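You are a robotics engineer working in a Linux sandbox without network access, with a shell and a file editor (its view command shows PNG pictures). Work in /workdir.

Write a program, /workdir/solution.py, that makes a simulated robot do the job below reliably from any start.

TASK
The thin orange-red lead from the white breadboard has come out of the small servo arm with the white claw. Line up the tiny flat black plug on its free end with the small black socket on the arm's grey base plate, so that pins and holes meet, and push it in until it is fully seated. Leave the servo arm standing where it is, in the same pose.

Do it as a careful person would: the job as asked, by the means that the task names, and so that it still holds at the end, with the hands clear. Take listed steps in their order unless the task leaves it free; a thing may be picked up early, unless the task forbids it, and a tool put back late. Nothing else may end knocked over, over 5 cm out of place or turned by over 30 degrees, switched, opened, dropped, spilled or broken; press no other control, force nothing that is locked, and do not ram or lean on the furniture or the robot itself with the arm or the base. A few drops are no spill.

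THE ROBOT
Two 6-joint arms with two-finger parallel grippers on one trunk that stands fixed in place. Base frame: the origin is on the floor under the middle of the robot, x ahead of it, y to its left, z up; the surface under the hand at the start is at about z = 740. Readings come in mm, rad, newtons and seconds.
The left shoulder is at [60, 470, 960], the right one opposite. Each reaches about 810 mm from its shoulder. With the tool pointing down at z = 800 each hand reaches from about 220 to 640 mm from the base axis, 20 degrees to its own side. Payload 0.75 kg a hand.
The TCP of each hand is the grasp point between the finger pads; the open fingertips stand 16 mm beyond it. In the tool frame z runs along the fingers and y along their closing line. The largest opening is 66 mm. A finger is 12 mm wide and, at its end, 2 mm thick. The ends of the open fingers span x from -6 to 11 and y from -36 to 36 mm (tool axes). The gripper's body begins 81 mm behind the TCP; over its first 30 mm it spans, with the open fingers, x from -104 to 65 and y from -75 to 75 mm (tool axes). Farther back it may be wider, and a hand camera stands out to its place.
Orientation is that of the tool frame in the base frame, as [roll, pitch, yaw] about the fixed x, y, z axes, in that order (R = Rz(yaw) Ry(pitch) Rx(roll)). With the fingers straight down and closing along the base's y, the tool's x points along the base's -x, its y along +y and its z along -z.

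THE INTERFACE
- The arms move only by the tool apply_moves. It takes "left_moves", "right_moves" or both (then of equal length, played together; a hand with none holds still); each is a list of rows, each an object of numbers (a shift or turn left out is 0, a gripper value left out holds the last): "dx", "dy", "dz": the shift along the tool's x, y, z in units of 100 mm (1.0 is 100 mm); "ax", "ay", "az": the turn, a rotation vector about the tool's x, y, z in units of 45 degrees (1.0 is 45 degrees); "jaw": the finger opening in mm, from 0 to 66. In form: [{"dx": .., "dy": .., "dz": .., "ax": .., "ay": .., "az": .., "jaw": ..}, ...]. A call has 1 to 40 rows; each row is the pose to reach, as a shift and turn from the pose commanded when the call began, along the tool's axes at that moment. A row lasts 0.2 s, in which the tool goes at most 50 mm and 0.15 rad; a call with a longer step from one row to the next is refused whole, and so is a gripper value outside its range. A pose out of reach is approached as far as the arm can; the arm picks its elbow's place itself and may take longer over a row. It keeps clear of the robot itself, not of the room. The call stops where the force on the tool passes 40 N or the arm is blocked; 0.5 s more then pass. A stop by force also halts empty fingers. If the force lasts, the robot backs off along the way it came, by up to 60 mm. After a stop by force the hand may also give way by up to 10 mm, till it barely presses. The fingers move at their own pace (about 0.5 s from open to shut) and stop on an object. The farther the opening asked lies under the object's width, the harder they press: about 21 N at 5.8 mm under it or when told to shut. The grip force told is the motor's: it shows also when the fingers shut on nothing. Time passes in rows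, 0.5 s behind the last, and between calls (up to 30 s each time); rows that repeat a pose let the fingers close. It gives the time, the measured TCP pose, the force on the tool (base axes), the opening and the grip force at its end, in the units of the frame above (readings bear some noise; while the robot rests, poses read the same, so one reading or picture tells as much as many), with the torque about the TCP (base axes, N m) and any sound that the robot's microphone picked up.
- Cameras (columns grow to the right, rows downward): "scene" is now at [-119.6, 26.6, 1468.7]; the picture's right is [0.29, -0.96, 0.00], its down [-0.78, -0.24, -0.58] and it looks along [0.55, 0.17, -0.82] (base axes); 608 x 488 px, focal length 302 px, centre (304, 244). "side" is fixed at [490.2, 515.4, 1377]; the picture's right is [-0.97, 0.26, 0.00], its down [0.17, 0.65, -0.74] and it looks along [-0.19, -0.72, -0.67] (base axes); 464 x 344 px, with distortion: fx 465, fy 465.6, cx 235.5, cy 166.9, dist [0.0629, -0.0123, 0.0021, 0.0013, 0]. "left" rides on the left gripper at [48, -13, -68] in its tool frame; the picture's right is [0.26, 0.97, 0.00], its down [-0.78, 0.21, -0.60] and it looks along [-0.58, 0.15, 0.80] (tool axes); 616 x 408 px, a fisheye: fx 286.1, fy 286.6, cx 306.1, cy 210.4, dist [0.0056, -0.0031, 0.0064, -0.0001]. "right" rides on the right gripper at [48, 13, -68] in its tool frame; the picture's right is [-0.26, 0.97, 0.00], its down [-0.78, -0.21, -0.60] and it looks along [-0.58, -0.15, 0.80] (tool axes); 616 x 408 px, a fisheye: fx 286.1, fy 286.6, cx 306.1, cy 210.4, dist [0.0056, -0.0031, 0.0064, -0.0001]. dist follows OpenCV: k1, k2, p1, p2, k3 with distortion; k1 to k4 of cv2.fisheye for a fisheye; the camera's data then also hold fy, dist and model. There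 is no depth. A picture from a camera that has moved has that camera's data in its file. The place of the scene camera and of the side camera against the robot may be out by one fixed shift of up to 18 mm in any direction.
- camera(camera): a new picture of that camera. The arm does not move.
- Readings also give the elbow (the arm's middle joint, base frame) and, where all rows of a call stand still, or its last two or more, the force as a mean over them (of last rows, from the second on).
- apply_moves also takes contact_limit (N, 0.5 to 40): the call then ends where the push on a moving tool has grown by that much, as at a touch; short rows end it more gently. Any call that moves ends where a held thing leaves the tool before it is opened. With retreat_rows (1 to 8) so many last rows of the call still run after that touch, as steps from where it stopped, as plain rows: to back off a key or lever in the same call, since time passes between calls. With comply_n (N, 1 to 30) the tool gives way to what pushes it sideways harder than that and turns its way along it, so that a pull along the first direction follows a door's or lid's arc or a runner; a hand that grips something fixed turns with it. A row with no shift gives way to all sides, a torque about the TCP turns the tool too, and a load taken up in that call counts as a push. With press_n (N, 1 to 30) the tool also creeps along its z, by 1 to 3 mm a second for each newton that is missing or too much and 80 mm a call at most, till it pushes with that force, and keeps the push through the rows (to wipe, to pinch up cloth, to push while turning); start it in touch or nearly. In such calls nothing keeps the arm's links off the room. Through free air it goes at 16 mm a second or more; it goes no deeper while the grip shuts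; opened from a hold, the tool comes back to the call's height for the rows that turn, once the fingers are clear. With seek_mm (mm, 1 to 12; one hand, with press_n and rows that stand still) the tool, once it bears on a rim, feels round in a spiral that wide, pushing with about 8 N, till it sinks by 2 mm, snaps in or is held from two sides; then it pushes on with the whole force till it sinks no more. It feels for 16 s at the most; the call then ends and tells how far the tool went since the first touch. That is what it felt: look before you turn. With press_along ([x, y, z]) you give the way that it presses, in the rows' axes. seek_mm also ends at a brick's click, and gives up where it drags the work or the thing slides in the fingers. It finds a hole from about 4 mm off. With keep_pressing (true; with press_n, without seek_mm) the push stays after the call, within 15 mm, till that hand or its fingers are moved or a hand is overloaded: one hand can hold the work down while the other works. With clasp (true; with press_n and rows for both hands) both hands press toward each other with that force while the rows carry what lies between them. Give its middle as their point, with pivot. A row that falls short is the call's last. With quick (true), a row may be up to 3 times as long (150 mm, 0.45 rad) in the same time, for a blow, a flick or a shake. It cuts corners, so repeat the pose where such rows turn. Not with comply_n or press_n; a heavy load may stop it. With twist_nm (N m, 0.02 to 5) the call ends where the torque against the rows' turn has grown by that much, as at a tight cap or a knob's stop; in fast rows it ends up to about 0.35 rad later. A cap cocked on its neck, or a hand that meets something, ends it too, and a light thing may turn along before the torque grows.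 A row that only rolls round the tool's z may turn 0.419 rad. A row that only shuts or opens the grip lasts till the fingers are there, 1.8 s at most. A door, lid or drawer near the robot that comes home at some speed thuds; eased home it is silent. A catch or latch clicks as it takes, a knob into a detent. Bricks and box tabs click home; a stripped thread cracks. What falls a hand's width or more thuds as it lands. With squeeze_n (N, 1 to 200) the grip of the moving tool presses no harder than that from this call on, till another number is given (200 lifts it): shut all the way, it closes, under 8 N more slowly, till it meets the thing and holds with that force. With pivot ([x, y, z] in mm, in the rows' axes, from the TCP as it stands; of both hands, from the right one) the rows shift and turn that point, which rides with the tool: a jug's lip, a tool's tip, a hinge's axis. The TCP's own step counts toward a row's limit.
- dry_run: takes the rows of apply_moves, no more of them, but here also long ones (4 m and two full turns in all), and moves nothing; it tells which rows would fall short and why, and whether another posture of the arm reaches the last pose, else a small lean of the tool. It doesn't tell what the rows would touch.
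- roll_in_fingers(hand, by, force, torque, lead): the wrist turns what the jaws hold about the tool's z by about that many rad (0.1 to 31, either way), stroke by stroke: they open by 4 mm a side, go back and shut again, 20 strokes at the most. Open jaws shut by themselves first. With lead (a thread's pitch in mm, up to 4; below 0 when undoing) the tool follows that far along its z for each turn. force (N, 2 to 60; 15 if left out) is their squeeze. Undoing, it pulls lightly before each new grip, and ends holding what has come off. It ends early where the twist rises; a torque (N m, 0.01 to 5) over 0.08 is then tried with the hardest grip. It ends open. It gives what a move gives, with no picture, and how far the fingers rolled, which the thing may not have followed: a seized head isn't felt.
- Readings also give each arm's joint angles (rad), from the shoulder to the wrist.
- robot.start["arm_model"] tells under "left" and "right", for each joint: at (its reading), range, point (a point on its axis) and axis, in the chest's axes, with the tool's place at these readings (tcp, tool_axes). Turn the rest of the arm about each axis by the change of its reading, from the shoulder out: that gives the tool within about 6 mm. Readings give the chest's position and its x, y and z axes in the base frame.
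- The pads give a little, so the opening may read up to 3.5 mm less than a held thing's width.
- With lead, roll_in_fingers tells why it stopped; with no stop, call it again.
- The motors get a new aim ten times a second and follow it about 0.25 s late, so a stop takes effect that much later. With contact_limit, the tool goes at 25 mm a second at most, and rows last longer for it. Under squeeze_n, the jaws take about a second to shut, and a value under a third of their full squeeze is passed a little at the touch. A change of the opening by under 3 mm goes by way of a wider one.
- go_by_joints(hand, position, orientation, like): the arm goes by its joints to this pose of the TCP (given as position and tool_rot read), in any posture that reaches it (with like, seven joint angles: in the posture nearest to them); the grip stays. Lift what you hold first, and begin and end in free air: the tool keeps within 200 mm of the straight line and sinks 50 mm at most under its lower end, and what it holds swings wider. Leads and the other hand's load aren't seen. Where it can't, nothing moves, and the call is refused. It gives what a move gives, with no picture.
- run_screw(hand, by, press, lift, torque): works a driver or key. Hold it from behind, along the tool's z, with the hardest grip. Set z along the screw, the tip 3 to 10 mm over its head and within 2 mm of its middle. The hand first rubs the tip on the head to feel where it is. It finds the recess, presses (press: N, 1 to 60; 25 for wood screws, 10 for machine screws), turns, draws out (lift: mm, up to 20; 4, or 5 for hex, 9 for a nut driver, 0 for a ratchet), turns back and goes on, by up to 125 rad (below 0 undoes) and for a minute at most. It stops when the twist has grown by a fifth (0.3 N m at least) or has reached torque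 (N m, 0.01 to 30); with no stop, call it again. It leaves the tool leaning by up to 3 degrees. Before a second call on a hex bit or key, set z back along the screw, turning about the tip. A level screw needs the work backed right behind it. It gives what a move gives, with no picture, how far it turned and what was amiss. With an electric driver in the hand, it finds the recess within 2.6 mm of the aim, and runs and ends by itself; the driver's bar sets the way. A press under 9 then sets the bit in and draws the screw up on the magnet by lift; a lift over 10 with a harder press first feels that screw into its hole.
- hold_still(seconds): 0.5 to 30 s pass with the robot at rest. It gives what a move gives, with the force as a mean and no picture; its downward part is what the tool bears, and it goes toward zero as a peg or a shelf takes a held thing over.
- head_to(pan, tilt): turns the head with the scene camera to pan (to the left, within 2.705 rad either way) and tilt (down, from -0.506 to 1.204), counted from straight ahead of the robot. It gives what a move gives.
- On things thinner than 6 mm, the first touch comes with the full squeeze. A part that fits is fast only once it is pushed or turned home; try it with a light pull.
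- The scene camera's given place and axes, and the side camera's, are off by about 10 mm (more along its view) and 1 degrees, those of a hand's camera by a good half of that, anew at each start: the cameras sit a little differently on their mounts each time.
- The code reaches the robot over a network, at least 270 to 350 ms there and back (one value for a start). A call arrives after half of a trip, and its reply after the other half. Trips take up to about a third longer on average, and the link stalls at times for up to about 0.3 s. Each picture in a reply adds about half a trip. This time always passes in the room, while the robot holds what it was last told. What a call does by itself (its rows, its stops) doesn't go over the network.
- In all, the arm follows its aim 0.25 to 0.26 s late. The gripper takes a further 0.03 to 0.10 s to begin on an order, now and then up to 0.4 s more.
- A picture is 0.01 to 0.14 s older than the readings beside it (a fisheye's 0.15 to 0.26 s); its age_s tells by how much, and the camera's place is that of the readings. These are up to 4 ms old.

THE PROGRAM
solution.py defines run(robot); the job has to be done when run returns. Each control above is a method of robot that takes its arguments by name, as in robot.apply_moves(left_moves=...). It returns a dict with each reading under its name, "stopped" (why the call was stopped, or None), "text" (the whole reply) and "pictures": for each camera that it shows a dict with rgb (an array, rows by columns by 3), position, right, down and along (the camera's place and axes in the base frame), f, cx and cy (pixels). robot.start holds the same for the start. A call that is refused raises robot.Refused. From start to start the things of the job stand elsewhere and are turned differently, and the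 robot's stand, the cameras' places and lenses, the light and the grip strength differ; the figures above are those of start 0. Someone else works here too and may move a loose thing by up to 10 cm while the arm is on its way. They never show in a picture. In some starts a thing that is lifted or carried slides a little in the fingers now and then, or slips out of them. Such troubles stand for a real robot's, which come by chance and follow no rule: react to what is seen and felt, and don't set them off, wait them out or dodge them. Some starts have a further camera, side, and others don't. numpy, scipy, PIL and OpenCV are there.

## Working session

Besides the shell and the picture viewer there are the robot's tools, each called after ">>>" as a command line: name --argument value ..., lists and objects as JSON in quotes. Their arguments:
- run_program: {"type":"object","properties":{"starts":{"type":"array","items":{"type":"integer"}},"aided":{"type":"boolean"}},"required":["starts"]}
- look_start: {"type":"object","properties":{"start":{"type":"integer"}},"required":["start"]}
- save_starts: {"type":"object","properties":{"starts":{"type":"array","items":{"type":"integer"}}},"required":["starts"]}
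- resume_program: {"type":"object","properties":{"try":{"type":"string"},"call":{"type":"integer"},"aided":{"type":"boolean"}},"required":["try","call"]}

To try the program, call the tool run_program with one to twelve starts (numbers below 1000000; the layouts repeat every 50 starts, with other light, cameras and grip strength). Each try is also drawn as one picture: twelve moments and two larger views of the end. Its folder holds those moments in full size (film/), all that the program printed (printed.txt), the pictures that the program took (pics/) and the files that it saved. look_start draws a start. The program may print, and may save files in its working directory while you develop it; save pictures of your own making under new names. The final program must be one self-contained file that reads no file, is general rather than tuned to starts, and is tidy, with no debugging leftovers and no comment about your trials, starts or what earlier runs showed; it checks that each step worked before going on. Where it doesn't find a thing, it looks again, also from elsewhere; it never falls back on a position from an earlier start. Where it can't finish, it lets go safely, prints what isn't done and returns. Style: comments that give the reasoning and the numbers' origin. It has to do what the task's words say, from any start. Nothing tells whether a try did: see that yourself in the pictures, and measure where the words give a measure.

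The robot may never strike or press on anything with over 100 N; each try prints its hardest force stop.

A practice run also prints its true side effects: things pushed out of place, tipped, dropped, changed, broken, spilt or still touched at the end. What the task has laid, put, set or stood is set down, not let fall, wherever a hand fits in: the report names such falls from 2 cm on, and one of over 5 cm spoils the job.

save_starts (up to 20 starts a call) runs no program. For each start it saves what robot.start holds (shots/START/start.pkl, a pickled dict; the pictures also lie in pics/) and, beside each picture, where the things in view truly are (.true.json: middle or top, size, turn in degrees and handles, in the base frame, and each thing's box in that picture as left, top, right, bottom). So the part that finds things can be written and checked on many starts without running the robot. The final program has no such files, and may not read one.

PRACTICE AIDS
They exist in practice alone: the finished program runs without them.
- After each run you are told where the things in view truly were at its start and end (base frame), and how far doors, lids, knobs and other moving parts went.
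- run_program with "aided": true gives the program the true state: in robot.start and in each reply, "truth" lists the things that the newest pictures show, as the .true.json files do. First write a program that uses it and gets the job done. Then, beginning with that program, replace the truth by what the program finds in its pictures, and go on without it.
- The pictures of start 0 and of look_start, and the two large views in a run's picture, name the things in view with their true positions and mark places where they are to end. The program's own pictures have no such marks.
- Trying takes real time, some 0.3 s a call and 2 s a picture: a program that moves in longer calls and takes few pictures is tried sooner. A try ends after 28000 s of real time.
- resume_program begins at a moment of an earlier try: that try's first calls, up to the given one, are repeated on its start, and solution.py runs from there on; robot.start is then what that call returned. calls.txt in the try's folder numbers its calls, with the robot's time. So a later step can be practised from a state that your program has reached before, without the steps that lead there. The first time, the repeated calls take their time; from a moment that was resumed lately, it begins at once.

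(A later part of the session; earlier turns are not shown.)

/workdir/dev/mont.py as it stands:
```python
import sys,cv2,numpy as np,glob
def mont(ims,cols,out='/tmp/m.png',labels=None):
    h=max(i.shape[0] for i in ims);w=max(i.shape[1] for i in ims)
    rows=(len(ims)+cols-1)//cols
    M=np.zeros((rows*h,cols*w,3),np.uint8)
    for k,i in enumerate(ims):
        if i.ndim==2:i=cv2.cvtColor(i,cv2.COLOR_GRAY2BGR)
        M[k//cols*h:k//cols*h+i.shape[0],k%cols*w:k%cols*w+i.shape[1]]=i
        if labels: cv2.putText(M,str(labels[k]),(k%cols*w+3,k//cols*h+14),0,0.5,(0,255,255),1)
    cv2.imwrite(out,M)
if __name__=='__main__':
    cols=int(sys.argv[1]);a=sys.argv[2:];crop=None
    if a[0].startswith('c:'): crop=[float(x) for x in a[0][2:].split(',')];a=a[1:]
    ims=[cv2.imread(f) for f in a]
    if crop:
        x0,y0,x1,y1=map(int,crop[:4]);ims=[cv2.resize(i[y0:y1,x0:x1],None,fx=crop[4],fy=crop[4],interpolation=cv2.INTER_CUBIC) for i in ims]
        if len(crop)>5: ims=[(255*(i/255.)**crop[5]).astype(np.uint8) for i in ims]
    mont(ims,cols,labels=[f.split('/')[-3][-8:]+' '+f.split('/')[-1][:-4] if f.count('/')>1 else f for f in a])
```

>>> run_program --starts '[1]' --aided true

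```text
start 1: the program ran to its end; ended at 242 s after 211 calls; force stops 0; side effects: none; picture: runs/004_start1/film.png
truly, at the start (base frame, mm): servo lead rig plug middle [390.0, 66.0, 746.0], turned -50.0 degrees; servo claw rig middle [406.0, -114.0, 765.0], turned -22.0 degrees; claw boom middle [446.0, -140.0, 826.0], turned to -0.0 degrees (shut -25.0, open 50.0); claw turntable middle [405.0, -117.0, 815.0], turned to -0.0 degrees (shut -75.0, open 75.0); claw wrist middle [497.0, -157.0, 815.0], turned to 0.0 degrees (shut -75.0, open 75.0); claw finger middle [528.0, -183.0, 828.0], turned to 17.5 degrees (shut 0.0, open 35.0); claw thumb middle [542.0, -147.0, 828.0], turned to 17.5 degrees (shut 0.0, open 35.0); pan knob middle [524.0, 269.0, 769.0], turned to 0.0 degrees (shut -150.0, open 150.0); roll knob middle [544.0, 244.0, 769.0], turned to -0.0 degrees (shut -150.0, open 150.0); servo lead middle [572.0, 186.0, 763.0]; knob board middle [572.0, 237.0, 760.0], turned -52.0 degrees; crocodile clip middle [600.0, 312.0, 800.0], turned -142.0 degrees; claw wire middle [616.0, 294.0, 798.0]; roll wire middle [603.0, 316.0, 793.0]; pan wire middle [605.0, 315.0, 794.0]; crocodile clip middle [659.0, 238.0, 793.0], turned -142.0 degrees
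truly, at the end (base frame, mm): servo lead rig plug middle [390.0, 66.0, 746.0], turned -50.0 degrees; servo claw rig middle [406.0, -114.0, 765.0], turned -22.0 degrees; claw turntable middle [405.0, -117.0, 815.0], turned to -0.0 degrees (shut -75.0, open 75.0); claw boom middle [446.0, -140.0, 826.0], turned to -0.0 degrees (shut -25.0, open 50.0); claw wrist middle [497.0, -157.0, 815.0], turned to 0.0 degrees (shut -75.0, open 75.0); claw thumb middle [542.0, -147.0, 828.0], turned to 17.5 degrees (shut 0.0, open 35.0); claw finger middle [528.0, -183.0, 828.0], turned to 17.5 degrees (shut 0.0, open 35.0); pan knob middle [524.0, 269.0, 769.0], turned to 0.0 degrees (shut -150.0, open 150.0); crocodile clip middle [600.0, 312.0, 800.0], turned -142.0 degrees; roll wire middle [603.0, 316.0, 793.0]; pan wire middle [605.0, 315.0, 794.0]; roll knob middle [544.0, 244.0, 769.0], turned to -0.0 degrees (shut -150.0, open 150.0); claw wire middle [616.0, 294.0, 798.0]; knob board middle [572.0, 237.0, 760.0], turned -52.0 degrees; servo lead middle [572.0, 186.0, 763.0]; tilt knob middle [563.0, 219.0, 769.0], turned to -50.0 degrees (shut -150.0, open 150.0)
truly, parts that move: claw boom turns from -25 (shut) to 50 (open) degrees: -0 at the start, -0 to -0 on the way, -0 at the end; claw turntable turns from -75 (shut) to 75 (open) degrees: -0 at the start, -0 to -0 on the way, -0 at the end; claw wrist turns from -75 (shut) to 75 (open) degrees: 0 at the start, 0 to 0 on the way, 0 at the end; claw finger turns from 0 (shut) to 35 (open) degrees: 17.5 at the start, 17.5 to 17.5 on the way, 17.5 at the end; claw thumb turns from 0 (shut) to 35 (open) degrees: 17.5 at the start, 17.5 to 17.5 on the way, 17.5 at the end; pan knob turns from -150 (shut) to 150 (open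) degrees: 0 at the start, 0 to 0 on the way, 0 at the end; roll knob turns from -150 (shut) to 150 (open) degrees: -0 at the start, -0 to -0 on the way, -0 at the end; tilt knob turns from -150 (shut) to 150 (open) degrees: -50 at the start, -50 to -50 on the way, -50 at the end
4 20 cmd [354.37 -73.58 792.04] err [-0.07 -0.62 -5.74] dq [-0.1 15.4 -5.3  2.  -1.7 -4. ] fk-p [-0.43  0.48 -0.54] F [-0.7, -0.7, 3.0] 216.9 None
j4 30 cmd [353.18 -75.19 792.09] err [ 0.22  0.09 -6.09] dq [-0.1 15.4 -4.3  2.  -8.7 -4. ] fk-p [-0.1   0.61 -0.47] F [2.2, 4.0, 2.0] 218.6 None
j4 25 cmd [353.78 -74.38 792.06] err [-1.28 -1.32 -6.56] dq [-0.1 15.4 -4.3  2.   0.3 -4. ] fk-p [0.33 0.57 0.06] F [-1.5, -2.7, 3.2] 220.2 None
j4 20 cmd [354.37 -73.58 792.04] err [-1.87 -2.22 -6.64] dq [-0.1 15.4 -4.3  2.   5.3 -4. ] fk-p [0.33 0.67 0.16] F [-5.4, -7.4, 1.6] 221.4 None
j4 15 cmd [354.97 -72.78 792.02] err [-1.87 -3.22 -8.12] dq [-0.1 17.4  1.7 -0.   1.3 -4. ] fk-p [-0.42  0.09 -0.87] F [2.4, 3.0, 1.7] 223.1 None
j4 10 cmd [355.57 -71.98 792.01] err [-2.57 -4.02 -8.21] dq [-0.1 17.4  1.7 -0.   6.3 -4. ] fk-p [-0.32  0.09 -0.77] F [-4.0, -6.5, 2.1] 224.3 None
j4 5 cmd [356.16 -71.18 792.  ] err [-2.06 -2.92 -8.3 ] dq [-0.1 17.4  1.7 -0.   1.3 -4. ] fk-p [-0.23 -0.21 -0.73] F [2.7, 4.1, 2.3] 226.0 None
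j4 0 cmd [356.76 -70.38 792.  ] err [-2.76 -3.82 -8.4 ] dq [-0.1 17.4  1.7 -0.   6.3 -4. ] fk-p [-0.13 -0.11 -0.63] F [-0.8, -1.4, 0.7] 227.2 None
j4 -10 cmd [357.95 -68.77 792.01] err [-3.65 -4.73 -8.41] dq [-0.1 17.4 -0.3  0.  12.3 -5. ] fk-p [ 0.48  0.41 -0.15] F [-8.9, -11.5, 3.1] 228.9 None
j4 -20 cmd [359.14 -67.17 792.04] err [-2.94 -3.63 -7.44] dq [-0.1 17.4 -4.3  2.  14.3 -7. ] fk-p [ 0.11  0.35 -0.16] F [-1.7, -1.4, 2.7] 230.6 None
j4 -30 cmd [360.33 -65.57 792.09] err [-2.33 -3.13 -7.49] dq [-0.1 17.4 -4.3  2.  11.3 -7. ] fk-p [-0.14  0.33 -0.17] F [-1.3, -0.5, 3.4] 232.3 None
j4 -25 cmd [359.73 -66.37 792.06] err [-1.53 -2.23 -7.76] dq [-2.1 18.4 -4.3  2.   3.3 -7. ] fk-p [ 0.72 -0.02 -0.36] F [1.7, 4.3, 3.0] 234.0 None
j4 -20 cmd [359.14 -67.17 792.04] err [-1.34 -1.93 -8.24] dq [-2.1 18.4 -2.3  2.  -1.7 -2. ] fk-p [ 0.69 -0.1  -0.37] F [-0.2, -2.0, 0.5] 235.2 None
j4 -15 cmd [358.54 -67.97 792.02] err [-1.04 -1.53 -8.52] dq [-2.1 18.4 -2.3  2.  -4.7 -2. ] fk-p [ 0.75 -0.02 -0.07] F [2.4, 2.4, 0.8] 236.8 None
j4 -10 cmd [357.95 -68.77 792.01] err [-1.75 -2.53 -9.61] dq [-0.1 18.4  2.7  2.  -6.7 -2. ] fk-p [-0.18  0.45 -0.24] F [-2.0, -3.6, 0.4] 238.2 None
j4 -5 cmd [357.35 -69.57 792.  ] err [-2.05 -2.53 -9.6 ] dq [-0.1 18.4  1.7  2.  -4.7 -2. ] fk-p [0.1  0.42 0.02] F [-2.2, -3.8, 0.0] 239.9 None
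j4 0 cmd [356.76 -70.38 792.  ] err [-1.86 -2.12 -9.7 ] dq [-0.1 18.4  2.7  2.  -7.7 -2. ] fk-p [ 0.04  0.21 -0.12] F [3.5, 3.4, -0.1] 241.1 None
```

```bash
cd /workdir; d=$(ls -d runs/* | tail -1); grep -v ' go ' $d/printed.txt | sed 's/cmd \[[^]]*\]//; s/  */ /g' | cut -c1-170
```

```text
left jgo [350, 450, 900] err [ 0.9 -0.9 0.3] [ 0.18 -0.06 -0.08] dq [ 4.2 3.63 -5.5 -0.88 1.83 3.14] 1.8 None
right jgo [350, -350, 900] err [ 1.6 1.4 -0.2] [-0.18 -0.46 0.19] dq [ 5.4 4.12 -7.99 -3.12 -2.11 3.51] 3.3 None
right jgo [ 405.71 -124. 910. ] err [-2.51 -4.4 -5.6 ] [-0.94 1.02 0.16] dq [-3.77 7.23 7.79 0.23 10.01 -5.55] 34.0 None
right jgo [407.17 -74.02 900. ] err [-0.97 -2.48 -6.9 ] [-0.38 0.97 0.24] dq [-3.61 4.89 17.68 7.15 -9.52 -9.72] 39.0 None
right jgo [ 412.97 -121.17 910. ] err [ -2.47 -1.63 -22.9 ] [-2.08 2.33 0.09] dq [ 0.33 53.88 -9.95 -1.76 11.99 2.51] 43.9 None
right jgo [378.13 -85.31 900. ] err [-2.03 -3.29 -6. ] [-0.63 0.89 0.04] dq [-2.33 6.5 10.53 8.22 -1.26 -6.71] 48.5 None
right jgo [ 416. -114. 910.] err [-2.6 -0.9 -6.2] [-0.71 0.34 0.05] dq [ 4.33 6.19 10. -4.29 -4.47 2.12] 53.4 None
right jgo [ 366. -114. 900.] err [ -1.5 -3.4 -20. ] [-2.4 1.77 -0.32] dq [-2.26 48.42 -8.22 4.86 13.64 -3.45] 58.3 None
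right jgo [ 412.97 -106.83 910. ] err [-2.97 -0.77 -6.6 ] [-0.67 0.38 -0.38] dq [ 3.33 6.28 13.18 -1.94 -6.05 9.32] 63.2 None
right jgo [ 378.13 -142.69 900. ] err [ -1.33 -2.91 -18.4 ] [-1.79 1.7 -0.15] dq [-1.55 42.94 -4.79 1.81 7.26 -2.44] 68.4 None
right jgo [ 405.71 -104. 910. ] err [-1.71 -2.5 -6.2 ] [-0.25 0.76 -0.52] dq [-4.67 4.29 13.82 7.39 -5.3 2.52] 73.3 None
right jgo [ 407.17 -153.98 900. ] err [ -3.27 -1.42 -20.2 ] [-1.66 2.13 0.27] dq [ 2.07 46.25 -5.94 -2.97 6.33 -0.74] 78.1 None
right jgo [ 398.63 -107.25 910. ] err [-1.63 -3.45 -6.1 ] [-0.13 0.74 -0.43] dq [ -5.62 2.01 17.83 8.78 -10.78 1.16] 82.8 None
right jgo [ 435.5 -141.02 900. ] err [-4.3 -2.48 -6.3 ] [-1.26 0.62 0.16] dq [ 5.02 4.25 13.97 -12.14 0.36 5.29] 87.5 None
right jgo [ 396.02 -114.58 910. ] err [ -1.52 -3.22 -21.8 ] [-2.01 2.13 -0.71] dq [-3.46 48.31 -6.34 6.66 10.18 3.34] 92.2 None
right jgo [ 445.93 -111.67 900. ] err [-2.23 -0.83 -7. ] [-0.76 0.3 -0.02] dq [ 3.22 4.6 18.23 -7.01 -11.89 1.3 ] 97.3 None
skip 3.9 -0.2 [ 0.8 0.42 1.61 -0.01 0.91 -3.09]
skip 3.9 0.3 [ 0.79 1.12 0.36 0.01 1.95 -3.1 ]
right jgo [356.76 -70.38 912. ] err [ -0.76 -3.32 -23.8 ] [-2.09 1.96 0.05] dq [-5.06 49.54 -2.33 5. 3.19 -7.03] 104.2 None
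hold err [-3.06 -2.52 0.1 ] dq [ 1.9 -3.6 8.7 0. 6.3 -0. ] fk-p [ 0.04 0.08 -0.52] F [2.9, 1.1, 4.5] 107.8 None
hold err [-3.36 -2.72 -0.4 ] dq [ 1.9 -3.6 8.7 0. 6.3 -0. ] fk-p [ 0.34 0.28 -0.02] F [0.7, 0.3, 4.7] 109.7 None
hold err [-3.66 -2.72 -1. ] dq [ 1.9 -2.6 9.7 0. 4.3 -0. ] fk-p [ 0.57 0.17 -0.17] F [0.9, -0.2, 4.9] 111.5 None
hold_still [-4.66 -3.32 -3. ]
hold40 err [-4.96 -3.62 -4.2 ] dq [ 2.9 3.4 13.7 0. 2.3 2. ] fk-p [ 0.24 -0.29 -0.94] F [-1.3, -2.3, 2.3] 131.5 None
j0 10 err [-3.45 -4.8 -4.1 ] dq [-1.1 3.4 11.7 2. 2.3 -2. ] fk-p [ 0.5 0.47 -0.54] F [-1.3, -2.9, 3.4] 132.7 None
j0 20 err [-2.24 -5.36 -4.4 ] dq [-3.1 3.4 11.7 2. 2.3 -2. ] fk-p [ 0.11 0.44 -0.24] F [-1.7, -5.0, 3.7] 134.4 None
j0 30 err [-1.42 -5.2 -4.7 ] dq [-4.1 3.4 11.7 3. -2.7 -2. ] fk-p [0.16 0.89 0.05] F [0.9, -0.8, 3.7] 136.1 None
j0 25 err [-2.83 -4.43 -4.9 ] dq [-1.1 3.4 11.7 3. -0.7 -4. ] fk-p [0.13 0.66 0.25] F [-9.7, -13.4, 1.7] 137.7 None
j0 20 err [-3.94 -3.36 -4.8 ] dq [ 1.9 4.4 11.7 3. -0.7 -4. ] fk-p [-0.07 0.32 -0.34] F [-7.8, -11.5, 3.1] 138.9 None
j0 15 err [-4.25 -2.58 -4.6 ] dq [ 0.9 4.4 9.7 3. 1.3 -4. ] fk-p [ 0.82 -0.47 -0.03] F [-10.8, -14.0, 2.2] 140.7 None
j0 10 err [-4.65 -2.6 -5.4 ] dq [ 2.9 6.4 8.7 3. 1.3 -2. ] fk-p [0.42 0.15 0.03] F [-11.7, -15.1, 3.7] 141.9 None
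j0 5 err [-4.86 -2.11 -5. ] dq [ 3.9 6.4 8.7 3. 2.3 -2. ] fk-p [ 0.1 -0.19 -0.37] F [-7.9, -10.1, 2.5] 143.6 None
j0 0 err [-4.56 -2.22 -4.9 ] dq [ 2.9 6.4 6.7 3. 2.3 -2. ] fk-p [0.62 0.22 0.04] F [-6.4, -7.5, 2.1] 144.8 None
j0 -10 err [-4.55 -2.24 -5.6 ] dq [ 2.9 8.4 6.7 3. 2.3 -2. ] fk-p [ 0.39 -0.02 -0.25] F [-11.5, -13.9, 3.2] 146.5 None
j0 -20 err [-4.83 -1.83 -5.3 ] dq [ 4.9 10.4 4.7 3. 4.3 -2. ] fk-p [-0.15 0.17 -1.03] F [-7.7, -10.3, 3.3] 148.2 None
j0 -30 err [-4. -2.02 -5.4 ] dq [ 1.9 10.4 2.7 3. 4.3 -5. ] fk-p [ 0.63 0.06 -0.43] F [-6.9, -7.2, 2.6] 149.8 None
j0 -25 err [-2.72 -3.03 -5.5 ] dq [-1.1 10.4 2.7 3. 4.3 -5. ] fk-p [ 0.53 0.16 -0.33] F [0.0, -0.8, 1.3] 151.5 None
j0 -20 err [-1.63 -4.03 -5.6 ] dq [-4.1 10.4 2.7 3. 4.3 -5. ] fk-p [ 0.63 0.26 -0.23] F [0.7, -0.9, 2.5] 152.7 None
j0 -15 err [-1.54 -4.64 -6.1 ] dq [-5.1 10.4 2.7 3. 4.3 -4. ] fk-p [0.94 0.56 0.27] F [-7.5, -11.8, 1.6] 154.3 None
j0 -10 err [-1.75 -4.04 -6.1 ] dq [-3.1 11.4 2.7 3. 4.3 -0. ] fk-p [ 0.27 0.41 -0.22] F [-3.6, -7.7, 2.1] 155.6 None
j0 -5 err [-1.85 -3.83 -6.9 ] dq [-2.1 11.4 6.7 2. -2.7 -0. ] fk-p [ 0.1 0.36 -0.45] F [-4.6, -6.9, 2.3] 157.2 None
j0 0 err [-1.16 -4.42 -6.9 ] dq [-3.1 11.4 6.7 2. -2.7 -0. ] fk-p [-0.19 0.65 -0.45] F [-4.3, -8.5, 2.2] 158.4 None
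j1 10 err [-1.26 -4.42 -7. ] dq [-3.1 11.4 4.7 2. -0.7 -0. ] fk-p [0.1 0.91 0.16] F [-4.0, -6.3, 1.3] 160.1 None
j1 20 err [-0.54 -3.25 -3.13] dq [-3.1 3.4 6.7 2. -4.7 -2. ] fk-p [ 0.24 0.89 -0.24] F [-6.3, -8.3, 3.5] 161.9 None
j1 30 err [-1.39 -3.95 -4.08] dq [-3.1 7.4 2.7 2. 6.3 -4. ] fk-p [ 0.19 0.38 -0.19] F [-4.0, -8.0, 4.2] 163.5 None
j1 25 err [-1.42 -4.06 -6.75] dq [-2.1 12.4 2.7 0. 2.3 -4. ] fk-p [ 0.05 0.51 -0.02] F [0.1, -1.3, 2.7] 165.4 None
j1 20 err [-2.14 -4.25 -9.33] dq [-2.1 17.4 2.7 -0. 2.3 -2. ] fk-p [0.25 0.01 0.08] F [-5.5, -8.6, -0.7] 166.6 None
j1 15 err [ -2.65 -4.64 -11.61] dq [-2.1 22.4 1.7 -2. 1.3 -2. ] fk-p [ 0.86 -0.04 0.12] F [7.4, 9.3, -0.2] 168.2 None
j1 10 err [ -3.36 -5.52 -14. ] dq [-2.1 27.4 1.7 -2. 2.3 -2. ] fk-p [0.94 0. 0.03] F [-4.3, -5.3, -2.2] 169.5 None
j1 5 err [ -3.25 -5.59 -16.19] dq [-2.1 32.4 1.7 -2. 1.3 -2. ] fk-p [ 0.46 -0.44 -0.28] F [6.8, 8.8, -2.1] 171.1 None
j1 0 err [ -4.34 -7.45 -18.39] dq [-2.1 37.4 -0.3 0. 7.3 -2. ] fk-p [ 0.5 0.59 -0.05] F [4.6, 6.6, -3.5] 172.4 None
j1 -10 err [ -5. -8.34 -22.29] dq [-2.1 45.4 -0.3 -0. 7.3 -2. ] fk-p [ 0.42 0.48 -0.17] F [10.0, 14.7, -7.5] 174.0 None
j1 -20 err [ -5.83 -8.39 -24.61] dq [-2.1 50.4 -0.3 3. 7.3 -4. ] fk-p [ 0.44 0.3 -0.4 ] F [5.2, 7.9, -7.1] 175.7 None
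j1 -30 err [ -4.72 -7.3 -23.34] dq [-2.1 46.4 -0.3 2. 4.3 -4. ] fk-p [0.4 0.34 0.21] F [10.7, 15.2, -6.1] 177.4 None
j1 -25 err [ -3.98 -6.3 -20.52] dq [-2.1 41.4 1.7 2. 1.3 -4. ] fk-p [ 0.03 -0.16 -0.61] F [0.6, 1.2, -6.1] 179.0 None
j1 -20 err [ -3.43 -5.69 -17.71] dq [-2.1 34.4 1.7 2. 1.3 -4. ] fk-p [0.14 0.12 0.09] F [6.6, 8.8, -3.6] 180.2 None
j1 -15 err [ -2.97 -4.97 -15. ] dq [-2.1 29.4 1.7 2. 1.3 -4. ] fk-p [ 0.14 0.02 -0.11] F [2.2, 3.0, -1.7] 181.9 None
j1 -10 err [ -2.3 -4.54 -12.39] dq [-2.1 24.4 1.7 -0. 1.3 -4. ] fk-p [ 0.21 0.01 -0.21] F [-6.3, -8.5, -1.1] 183.2 None
j1 -5 err [-1.82 -3.7 -9.78] dq [-2.1 19.4 -0.3 -0. 2.3 -4. ] fk-p [0.52 0.23 0.19] F [5.5, 6.4, 1.8] 184.8 None
j1 0 err [-1.74 -2.75 -7.49] dq [-2.1 14.4 1.7 3. 1.3 -4. ] fk-p [ 0.2 -0.18 -0.11] F [3.4, 4.6, 2.3] 186.0 None
j2 10 err [-1.46 -2.32 -4.7 ] dq [-2.1 4.4 8.7 3. -7.7 -4. ] fk-p [0.48 0.15 0.3 ] F [4.3, 3.0, 4.0] 187.7 None
j2 20 err [-0.63 -0.96 -3.26] dq [-2.1 6.4 -0.3 3. -2.7 -4. ] fk-p [0.76 0.29 0.17] F [2.9, 3.5, 4.8] 189.3 None
j2 30 err [-1.18 -2.07 -4.55] dq [-2.1 6.4 3.7 3. -4.7 -4. ] fk-p [0.67 0.55 0.48] F [3.7, 5.2, 4.0] 191.0 None
j2 25 err [-2.86 -3.92 -6.5 ] dq [-2.1 8.4 12.7 3. -5.7 -4. ] fk-p [ 0.31 -0.35 -0.78] F [-11.3, -15.0, 2.9] 192.7 None
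j2 20 err [-2.83 -3.96 -6.36] dq [-2.1 10.4 6.7 3. 1.3 -4. ] fk-p [ 0.55 0.06 -0.42] F [-11.6, -14.9, 2.6] 193.9 None
j2 15 err [-3.19 -5.09 -7.32] dq [-2.1 10.4 11.7 2. -0.7 -4. ] fk-p [ 0.22 -0.03 -0.73] F [-3.6, -6.5, 3.0] 195.6 None
j2 10 err [-2.26 -3.42 -5.9 ] dq [-0.1 10.4 2.7 2. 4.3 -4. ] fk-p [-0.15 0.71 0.07] F [-10.8, -14.7, 2.2] 196.8 None
j2 5 err [-2.81 -4.05 -6.49] dq [-0.1 11.4 6.7 0. 2.3 -4. ] fk-p [-0.03 0.18 -0.88] F [-4.0, -6.1, 3.9] 198.5 None
j2 0 err [-2.77 -4.07 -7.08] dq [-0.1 11.4 5.7 0. 2.3 -4. ] fk-p [ 0.16 0.5 -0.07] F [-10.4, -14.7, 2.8] 199.7 None
j2 -10 err [-4.07 -5.79 -9.3 ] dq [-0.1 11.4 14.7 -0. -0.7 -4. ] fk-p [-0.07 0.17 -0.22] F [-8.6, -12.0, 4.0] 201.4 None
j2 -20 err [-3.85 -5.1 -9.15] dq [-0.1 11.4 12.7 2. -0.7 -4. ] fk-p [-0.1 0.3 0.06] F [-9.9, -12.5, 2.0] 203.1 None
j2 -30 err [-3.62 -4.68 -9.23] dq [-0.1 13.4 9.7 2. -0.7 -5. ] fk-p [ 0.13 0.52 -0.17] F [-11.0, -11.9, 1.8] 204.8 None
j2 -25 err [-2.18 -2.89 -7.78] dq [-0.1 13.4 4.7 2. -2.7 -5. ] fk-p [-0.03 0.44 -0.26] F [0.5, 1.8, 3.2] 206.4 None
j2 -20 err [-1.65 -2.4 -7.25] dq [-0.1 13.4 3.7 2. -2.7 -5. ] fk-p [-0.37 0.21 -0.51] F [4.8, 5.7, 2.5] 207.7 None
j2 -15 err [-1.41 -2.1 -7.02] dq [-0.1 13.4 1.7 2. -2.7 -5. ] fk-p [-0.2 0.46 -0.19] F [4.7, 5.7, 1.8] 209.4 None
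j2 -10 err [-1.17 -1.49 -6.7 ] dq [-0.1 13.4 0.7 2. -2.7 -5. ] fk-p [-0.24 0.12 -0.23] F [2.2, 2.2, 2.3] 210.6 None
j2 -5 err [-2.02 -2.58 -7.98] dq [-0.1 13.4 4.7 2. -5.7 -5. ] fk-p [0.11 0.53 0.06] F [0.7, -0.3, 2.1] 212.3 None
j2 0 err [-1.07 -1.27 -6.88] dq [-0.1 13.4 0.7 2. -5.7 -4. ] fk-p [-0. 0.35 0. ] F [3.4, 4.4, 2.1] 213.5 None
j4 10 err [-0.37 -0.92 -5.31] dq [-0.1 15.4 -5.3 2. 1.3 -4. ] fk-p [-0.49 0.3 -0.97] F [-3.1, -2.4, 3.9] 215.2 None
j4 20 err [-0.07 -0.62 -5.74] dq [-0.1 15.4 -5.3 2. -1.7 -4. ] fk-p [-0.43 0.48 -0.54] F [-0.7, -0.7, 3.0] 216.9 None
j4 30 err [ 0.22 0.09 -6.09] dq [-0.1 15.4 -4.3 2. -8.7 -4. ] fk-p [-0.1 0.61 -0.47] F [2.2, 4.0, 2.0] 218.6 None
j4 25 err [-1.28 -1.32 -6.56] dq [-0.1 15.4 -4.3 2. 0.3 -4. ] fk-p [0.33 0.57 0.06] F [-1.5, -2.7, 3.2] 220.2 None
j4 20 err [-1.87 -2.22 -6.64] dq [-0.1 15.4 -4.3 2. 5.3 -4. ] fk-p [0.33 0.67 0.16] F [-5.4, -7.4, 1.6] 221.4 None
j4 15 err [-1.87 -3.22 -8.12] dq [-0.1 17.4 1.7 -0. 1.3 -4. ] fk-p [-0.42 0.09 -0.87] F [2.4, 3.0, 1.7] 223.1 None
j4 10 err [-2.57 -4.02 -8.21] dq [-0.1 17.4 1.7 -0. 6.3 -4. ] fk-p [-0.32 0.09 -0.77] F [-4.0, -6.5, 2.1] 224.3 None
j4 5 err [-2.06 -2.92 -8.3 ] dq [-0.1 17.4 1.7 -0. 1.3 -4. ] fk-p [-0.23 -0.21 -0.73] F [2.7, 4.1, 2.3] 226.0 None
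j4 0 err [-2.76 -3.82 -8.4 ] dq [-0.1 17.4 1.7 -0. 6.3 -4. ] fk-p [-0.13 -0.11 -0.63] F [-0.8, -1.4, 0.7] 227.2 None
j4 -10 err [-3.65 -4.73 -8.41] dq [-0.1 17.4 -0.3 0. 12.3 -5. ] fk-p [ 0.48 0.41 -0.15] F [-8.9, -11.5, 3.1] 228.9 None
j4 -20 err [-2.94 -3.63 -7.44] dq [-0.1 17.4 -4.3 2. 14.3 -7. ] fk-p [ 0.11 0.35 -0.16] F [-1.7, -1.4, 2.7] 230.6 None
j4 -30 err [-2.33 -3.13 -7.49] dq [-0.1 17.4 -4.3 2. 11.3 -7. ] fk-p [-0.14 0.33 -0.17] F [-1.3, -0.5, 3.4] 232.3 None
j4 -25 err [-1.53 -2.23 -7.76] dq [-2.1 18.4 -4.3 2. 3.3 -7. ] fk-p [ 0.72 -0.02 -0.36] F [1.7, 4.3, 3.0] 234.0 None
j4 -20 err [-1.34 -1.93 -8.24] dq [-2.1 18.4 -2.3 2. -1.7 -2. ] fk-p [ 0.69 -0.1 -0.37] F [-0.2, -2.0, 0.5] 235.2 None
j4 -15 err [-1.04 -1.53 -8.52] dq [-2.1 18.4 -2.3 2. -4.7 -2. ] fk-p [ 0.75 -0.02 -0.07] F [2.4, 2.4, 0.8] 236.8 None
j4 -10 err [-1.75 -2.53 -9.61] dq [-0.1 18.4 2.7 2. -6.7 -2. ] fk-p [-0.18 0.45 -0.24] F [-2.0, -3.6, 0.4] 238.2 None
j4 -5 err [-2.05 -2.53 -9.6 ] dq [-0.1 18.4 1.7 2. -4.7 -2. ] fk-p [0.1 0.42 0.02] F [-2.2, -3.8, 0.0] 239.9 None
j4 0 err [-1.86 -2.12 -9.7 ] dq [-0.1 18.4 2.7 2. -7.7 -2. ] fk-p [ 0.04 0.21 -0.12] F [3.5, 3.4, -0.1] 241.1 None
```

```bash
cd /workdir && cat > dev/util.py <<'E'
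import sys; sys.path.insert(0,'/workdir/dev')
import pickle,glob,json,numpy as np,cv2
from mont import mont
from scipy.spatial.transform import Rotation as Rot
np.set_printoptions(precision=2,suppress=True,linewidth=180)
def load(n):
    return pickle.load(open(glob.glob(f'/workdir/runs/{n:03d}_*')[0]+'/log.pkl','rb'))
def gam(im,g=0.55): return (255*(im/255.)**g).astype(np.uint8)
def bgr(e): return np.ascontiguousarray(e['pic']['rgb'][:,:,::-1])
def truth(s):
    T={}
    for f in glob.glob(f'/workdir/shots/{s}/pics/*.true.json'):
        for t in json.load(open(f))['things']: T[t['name']]=t
    return T
def shot(s): return pickle.load(open(f'/workdir/shots/{s}/start.pkl','rb'))
def grid(im,x0,y0,x1,y1,k,step=20):
    o=cv2.resize(im[y0:y1,x0:x1],None,fx=k,fy=k,interpolation=cv2.INTER_CUBIC)
    for x in range((x0+step-1)//step*step,x1,step):
        X=int((x-x0+.5)*k); cv2.putText(o,str(x),(X-12,10),0,0.35,(255,0,0),1)
        for y in range((y0+step-1)//step*step,y1,step):
            Y=int((y-y0+.5)*k); cv2.drawMarker(o,(X,Y),(255,255,0),0,5,1); cv2.putText(o,str(y),(0,Y+3),0,0.35,(255,0,0),1)
    return o
E
python3 - <<'E'
import sys; sys.path.insert(0,'dev')
from util import *
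L=load(4)
F=[e for e in L if e['tag']=='finger' and e['cam']=='left']
print([e['state']['left_gripper_width'] for e in F])
mont([gam(bgr(e),0.45) for e in F],3,'/tmp/a.png')
O=[e for e in L if e['tag']=='orbit']
mont([gam(bgr(e),0.7)[0:330,140:500] for e in O],5,labels=range(len(O)))
E
```

```text
[66.0, 49.9, 35.0, 20.1, 8.1, 0.0]
```

View /tmp/a.png

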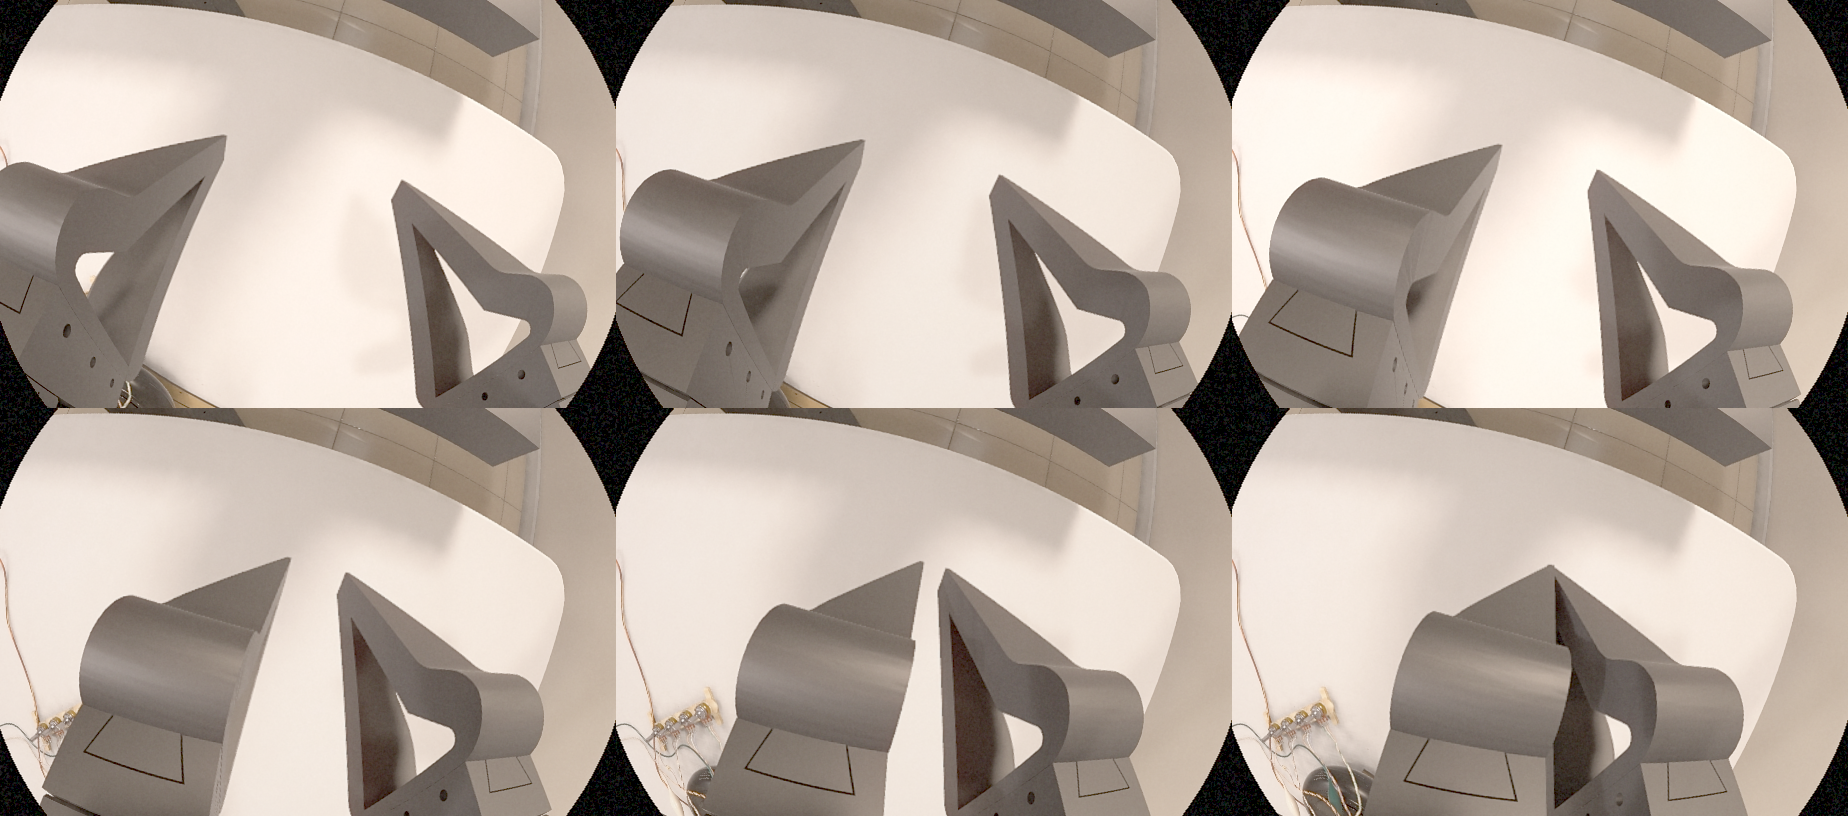

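View /tmp/m.png

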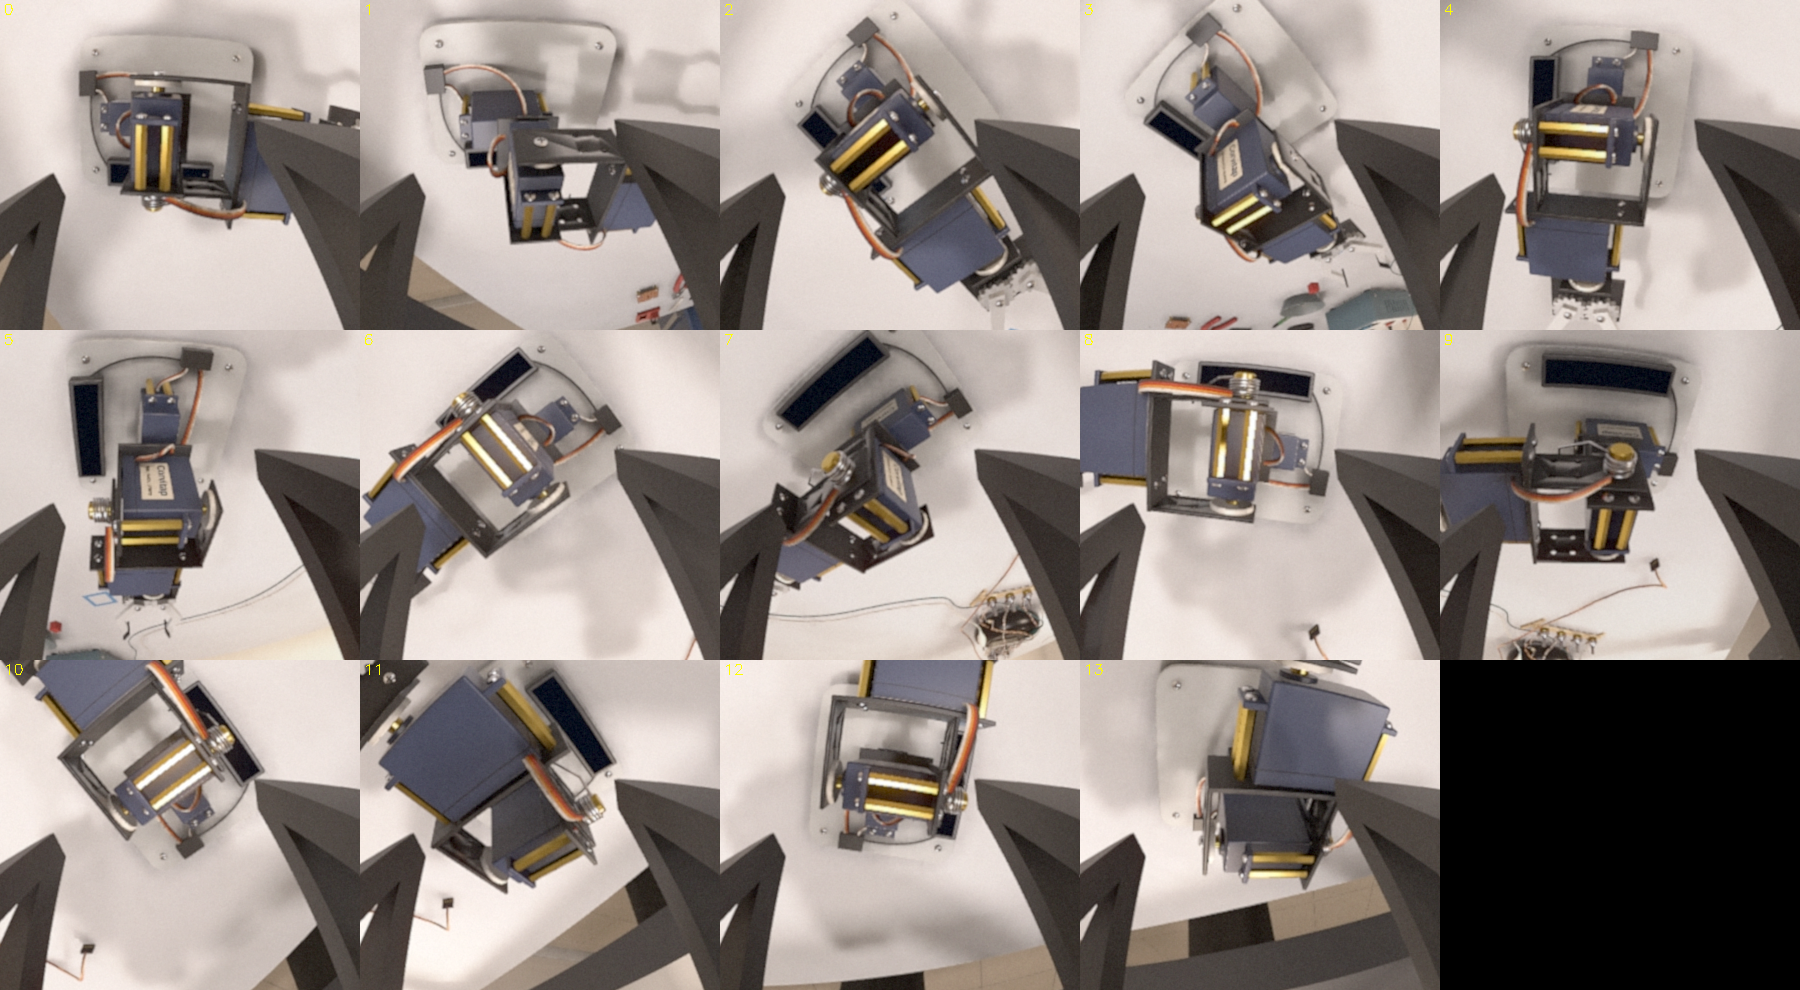

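```bash
cd /workdir && python3 - <<'E'
import sys; sys.path.insert(0,'dev')
from util import *
L=load(4)
F=[e for e in L if e['tag']=='finger' and e['cam']=='left']
mont([grid(gam(bgr(F[0]),0.45),170,120,250,240,6,10),grid(gam(bgr(F[0]),0.45),370,150,450,270,6,10),grid(gam(bgr(F[3]),0.45),310,140,390,260,6,10)],3,'/tmp/a.png')
O=[e for e in L if e['tag']=='orbit']
mont([grid(gam(bgr(O[i]),0.7),180,0,420,260,3.5) for i in (1,5)],2)
E
```

```text
(no output)
```

View /tmp/a.png

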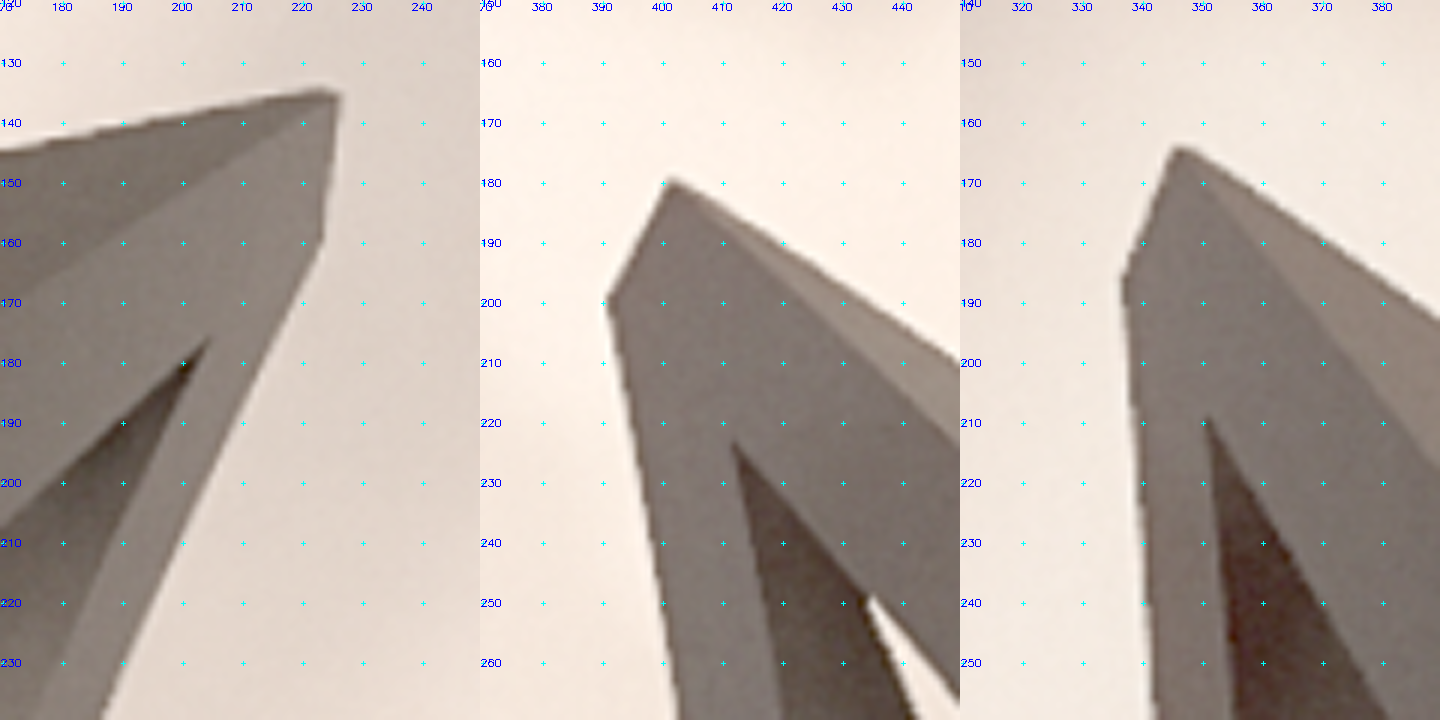

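View /tmp/m.png

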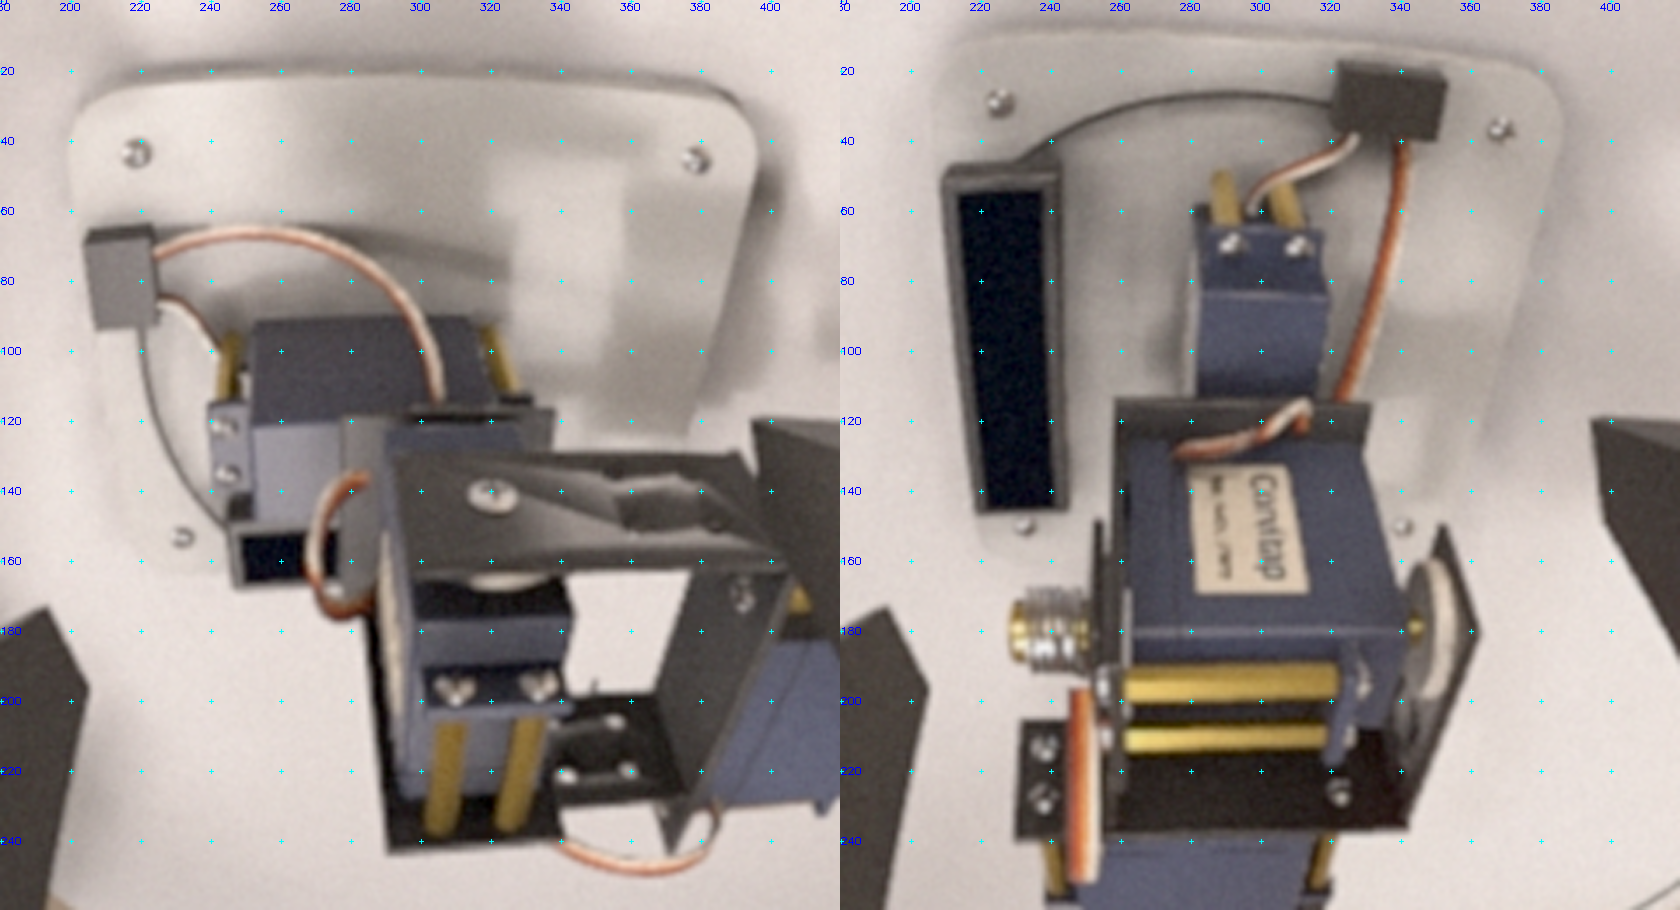

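```bash
cd /workdir && python3 - <<'E'
import sys; sys.path.insert(0,'dev')
from util import *
L=load(4)
O=[e for e in L if e['tag']=='orbit']
mont([grid(gam(bgr(O[i]),0.7),170,0,410,260,3.5) for i in (3,7,4,9)],2)
E
```

```text
(no output)
```

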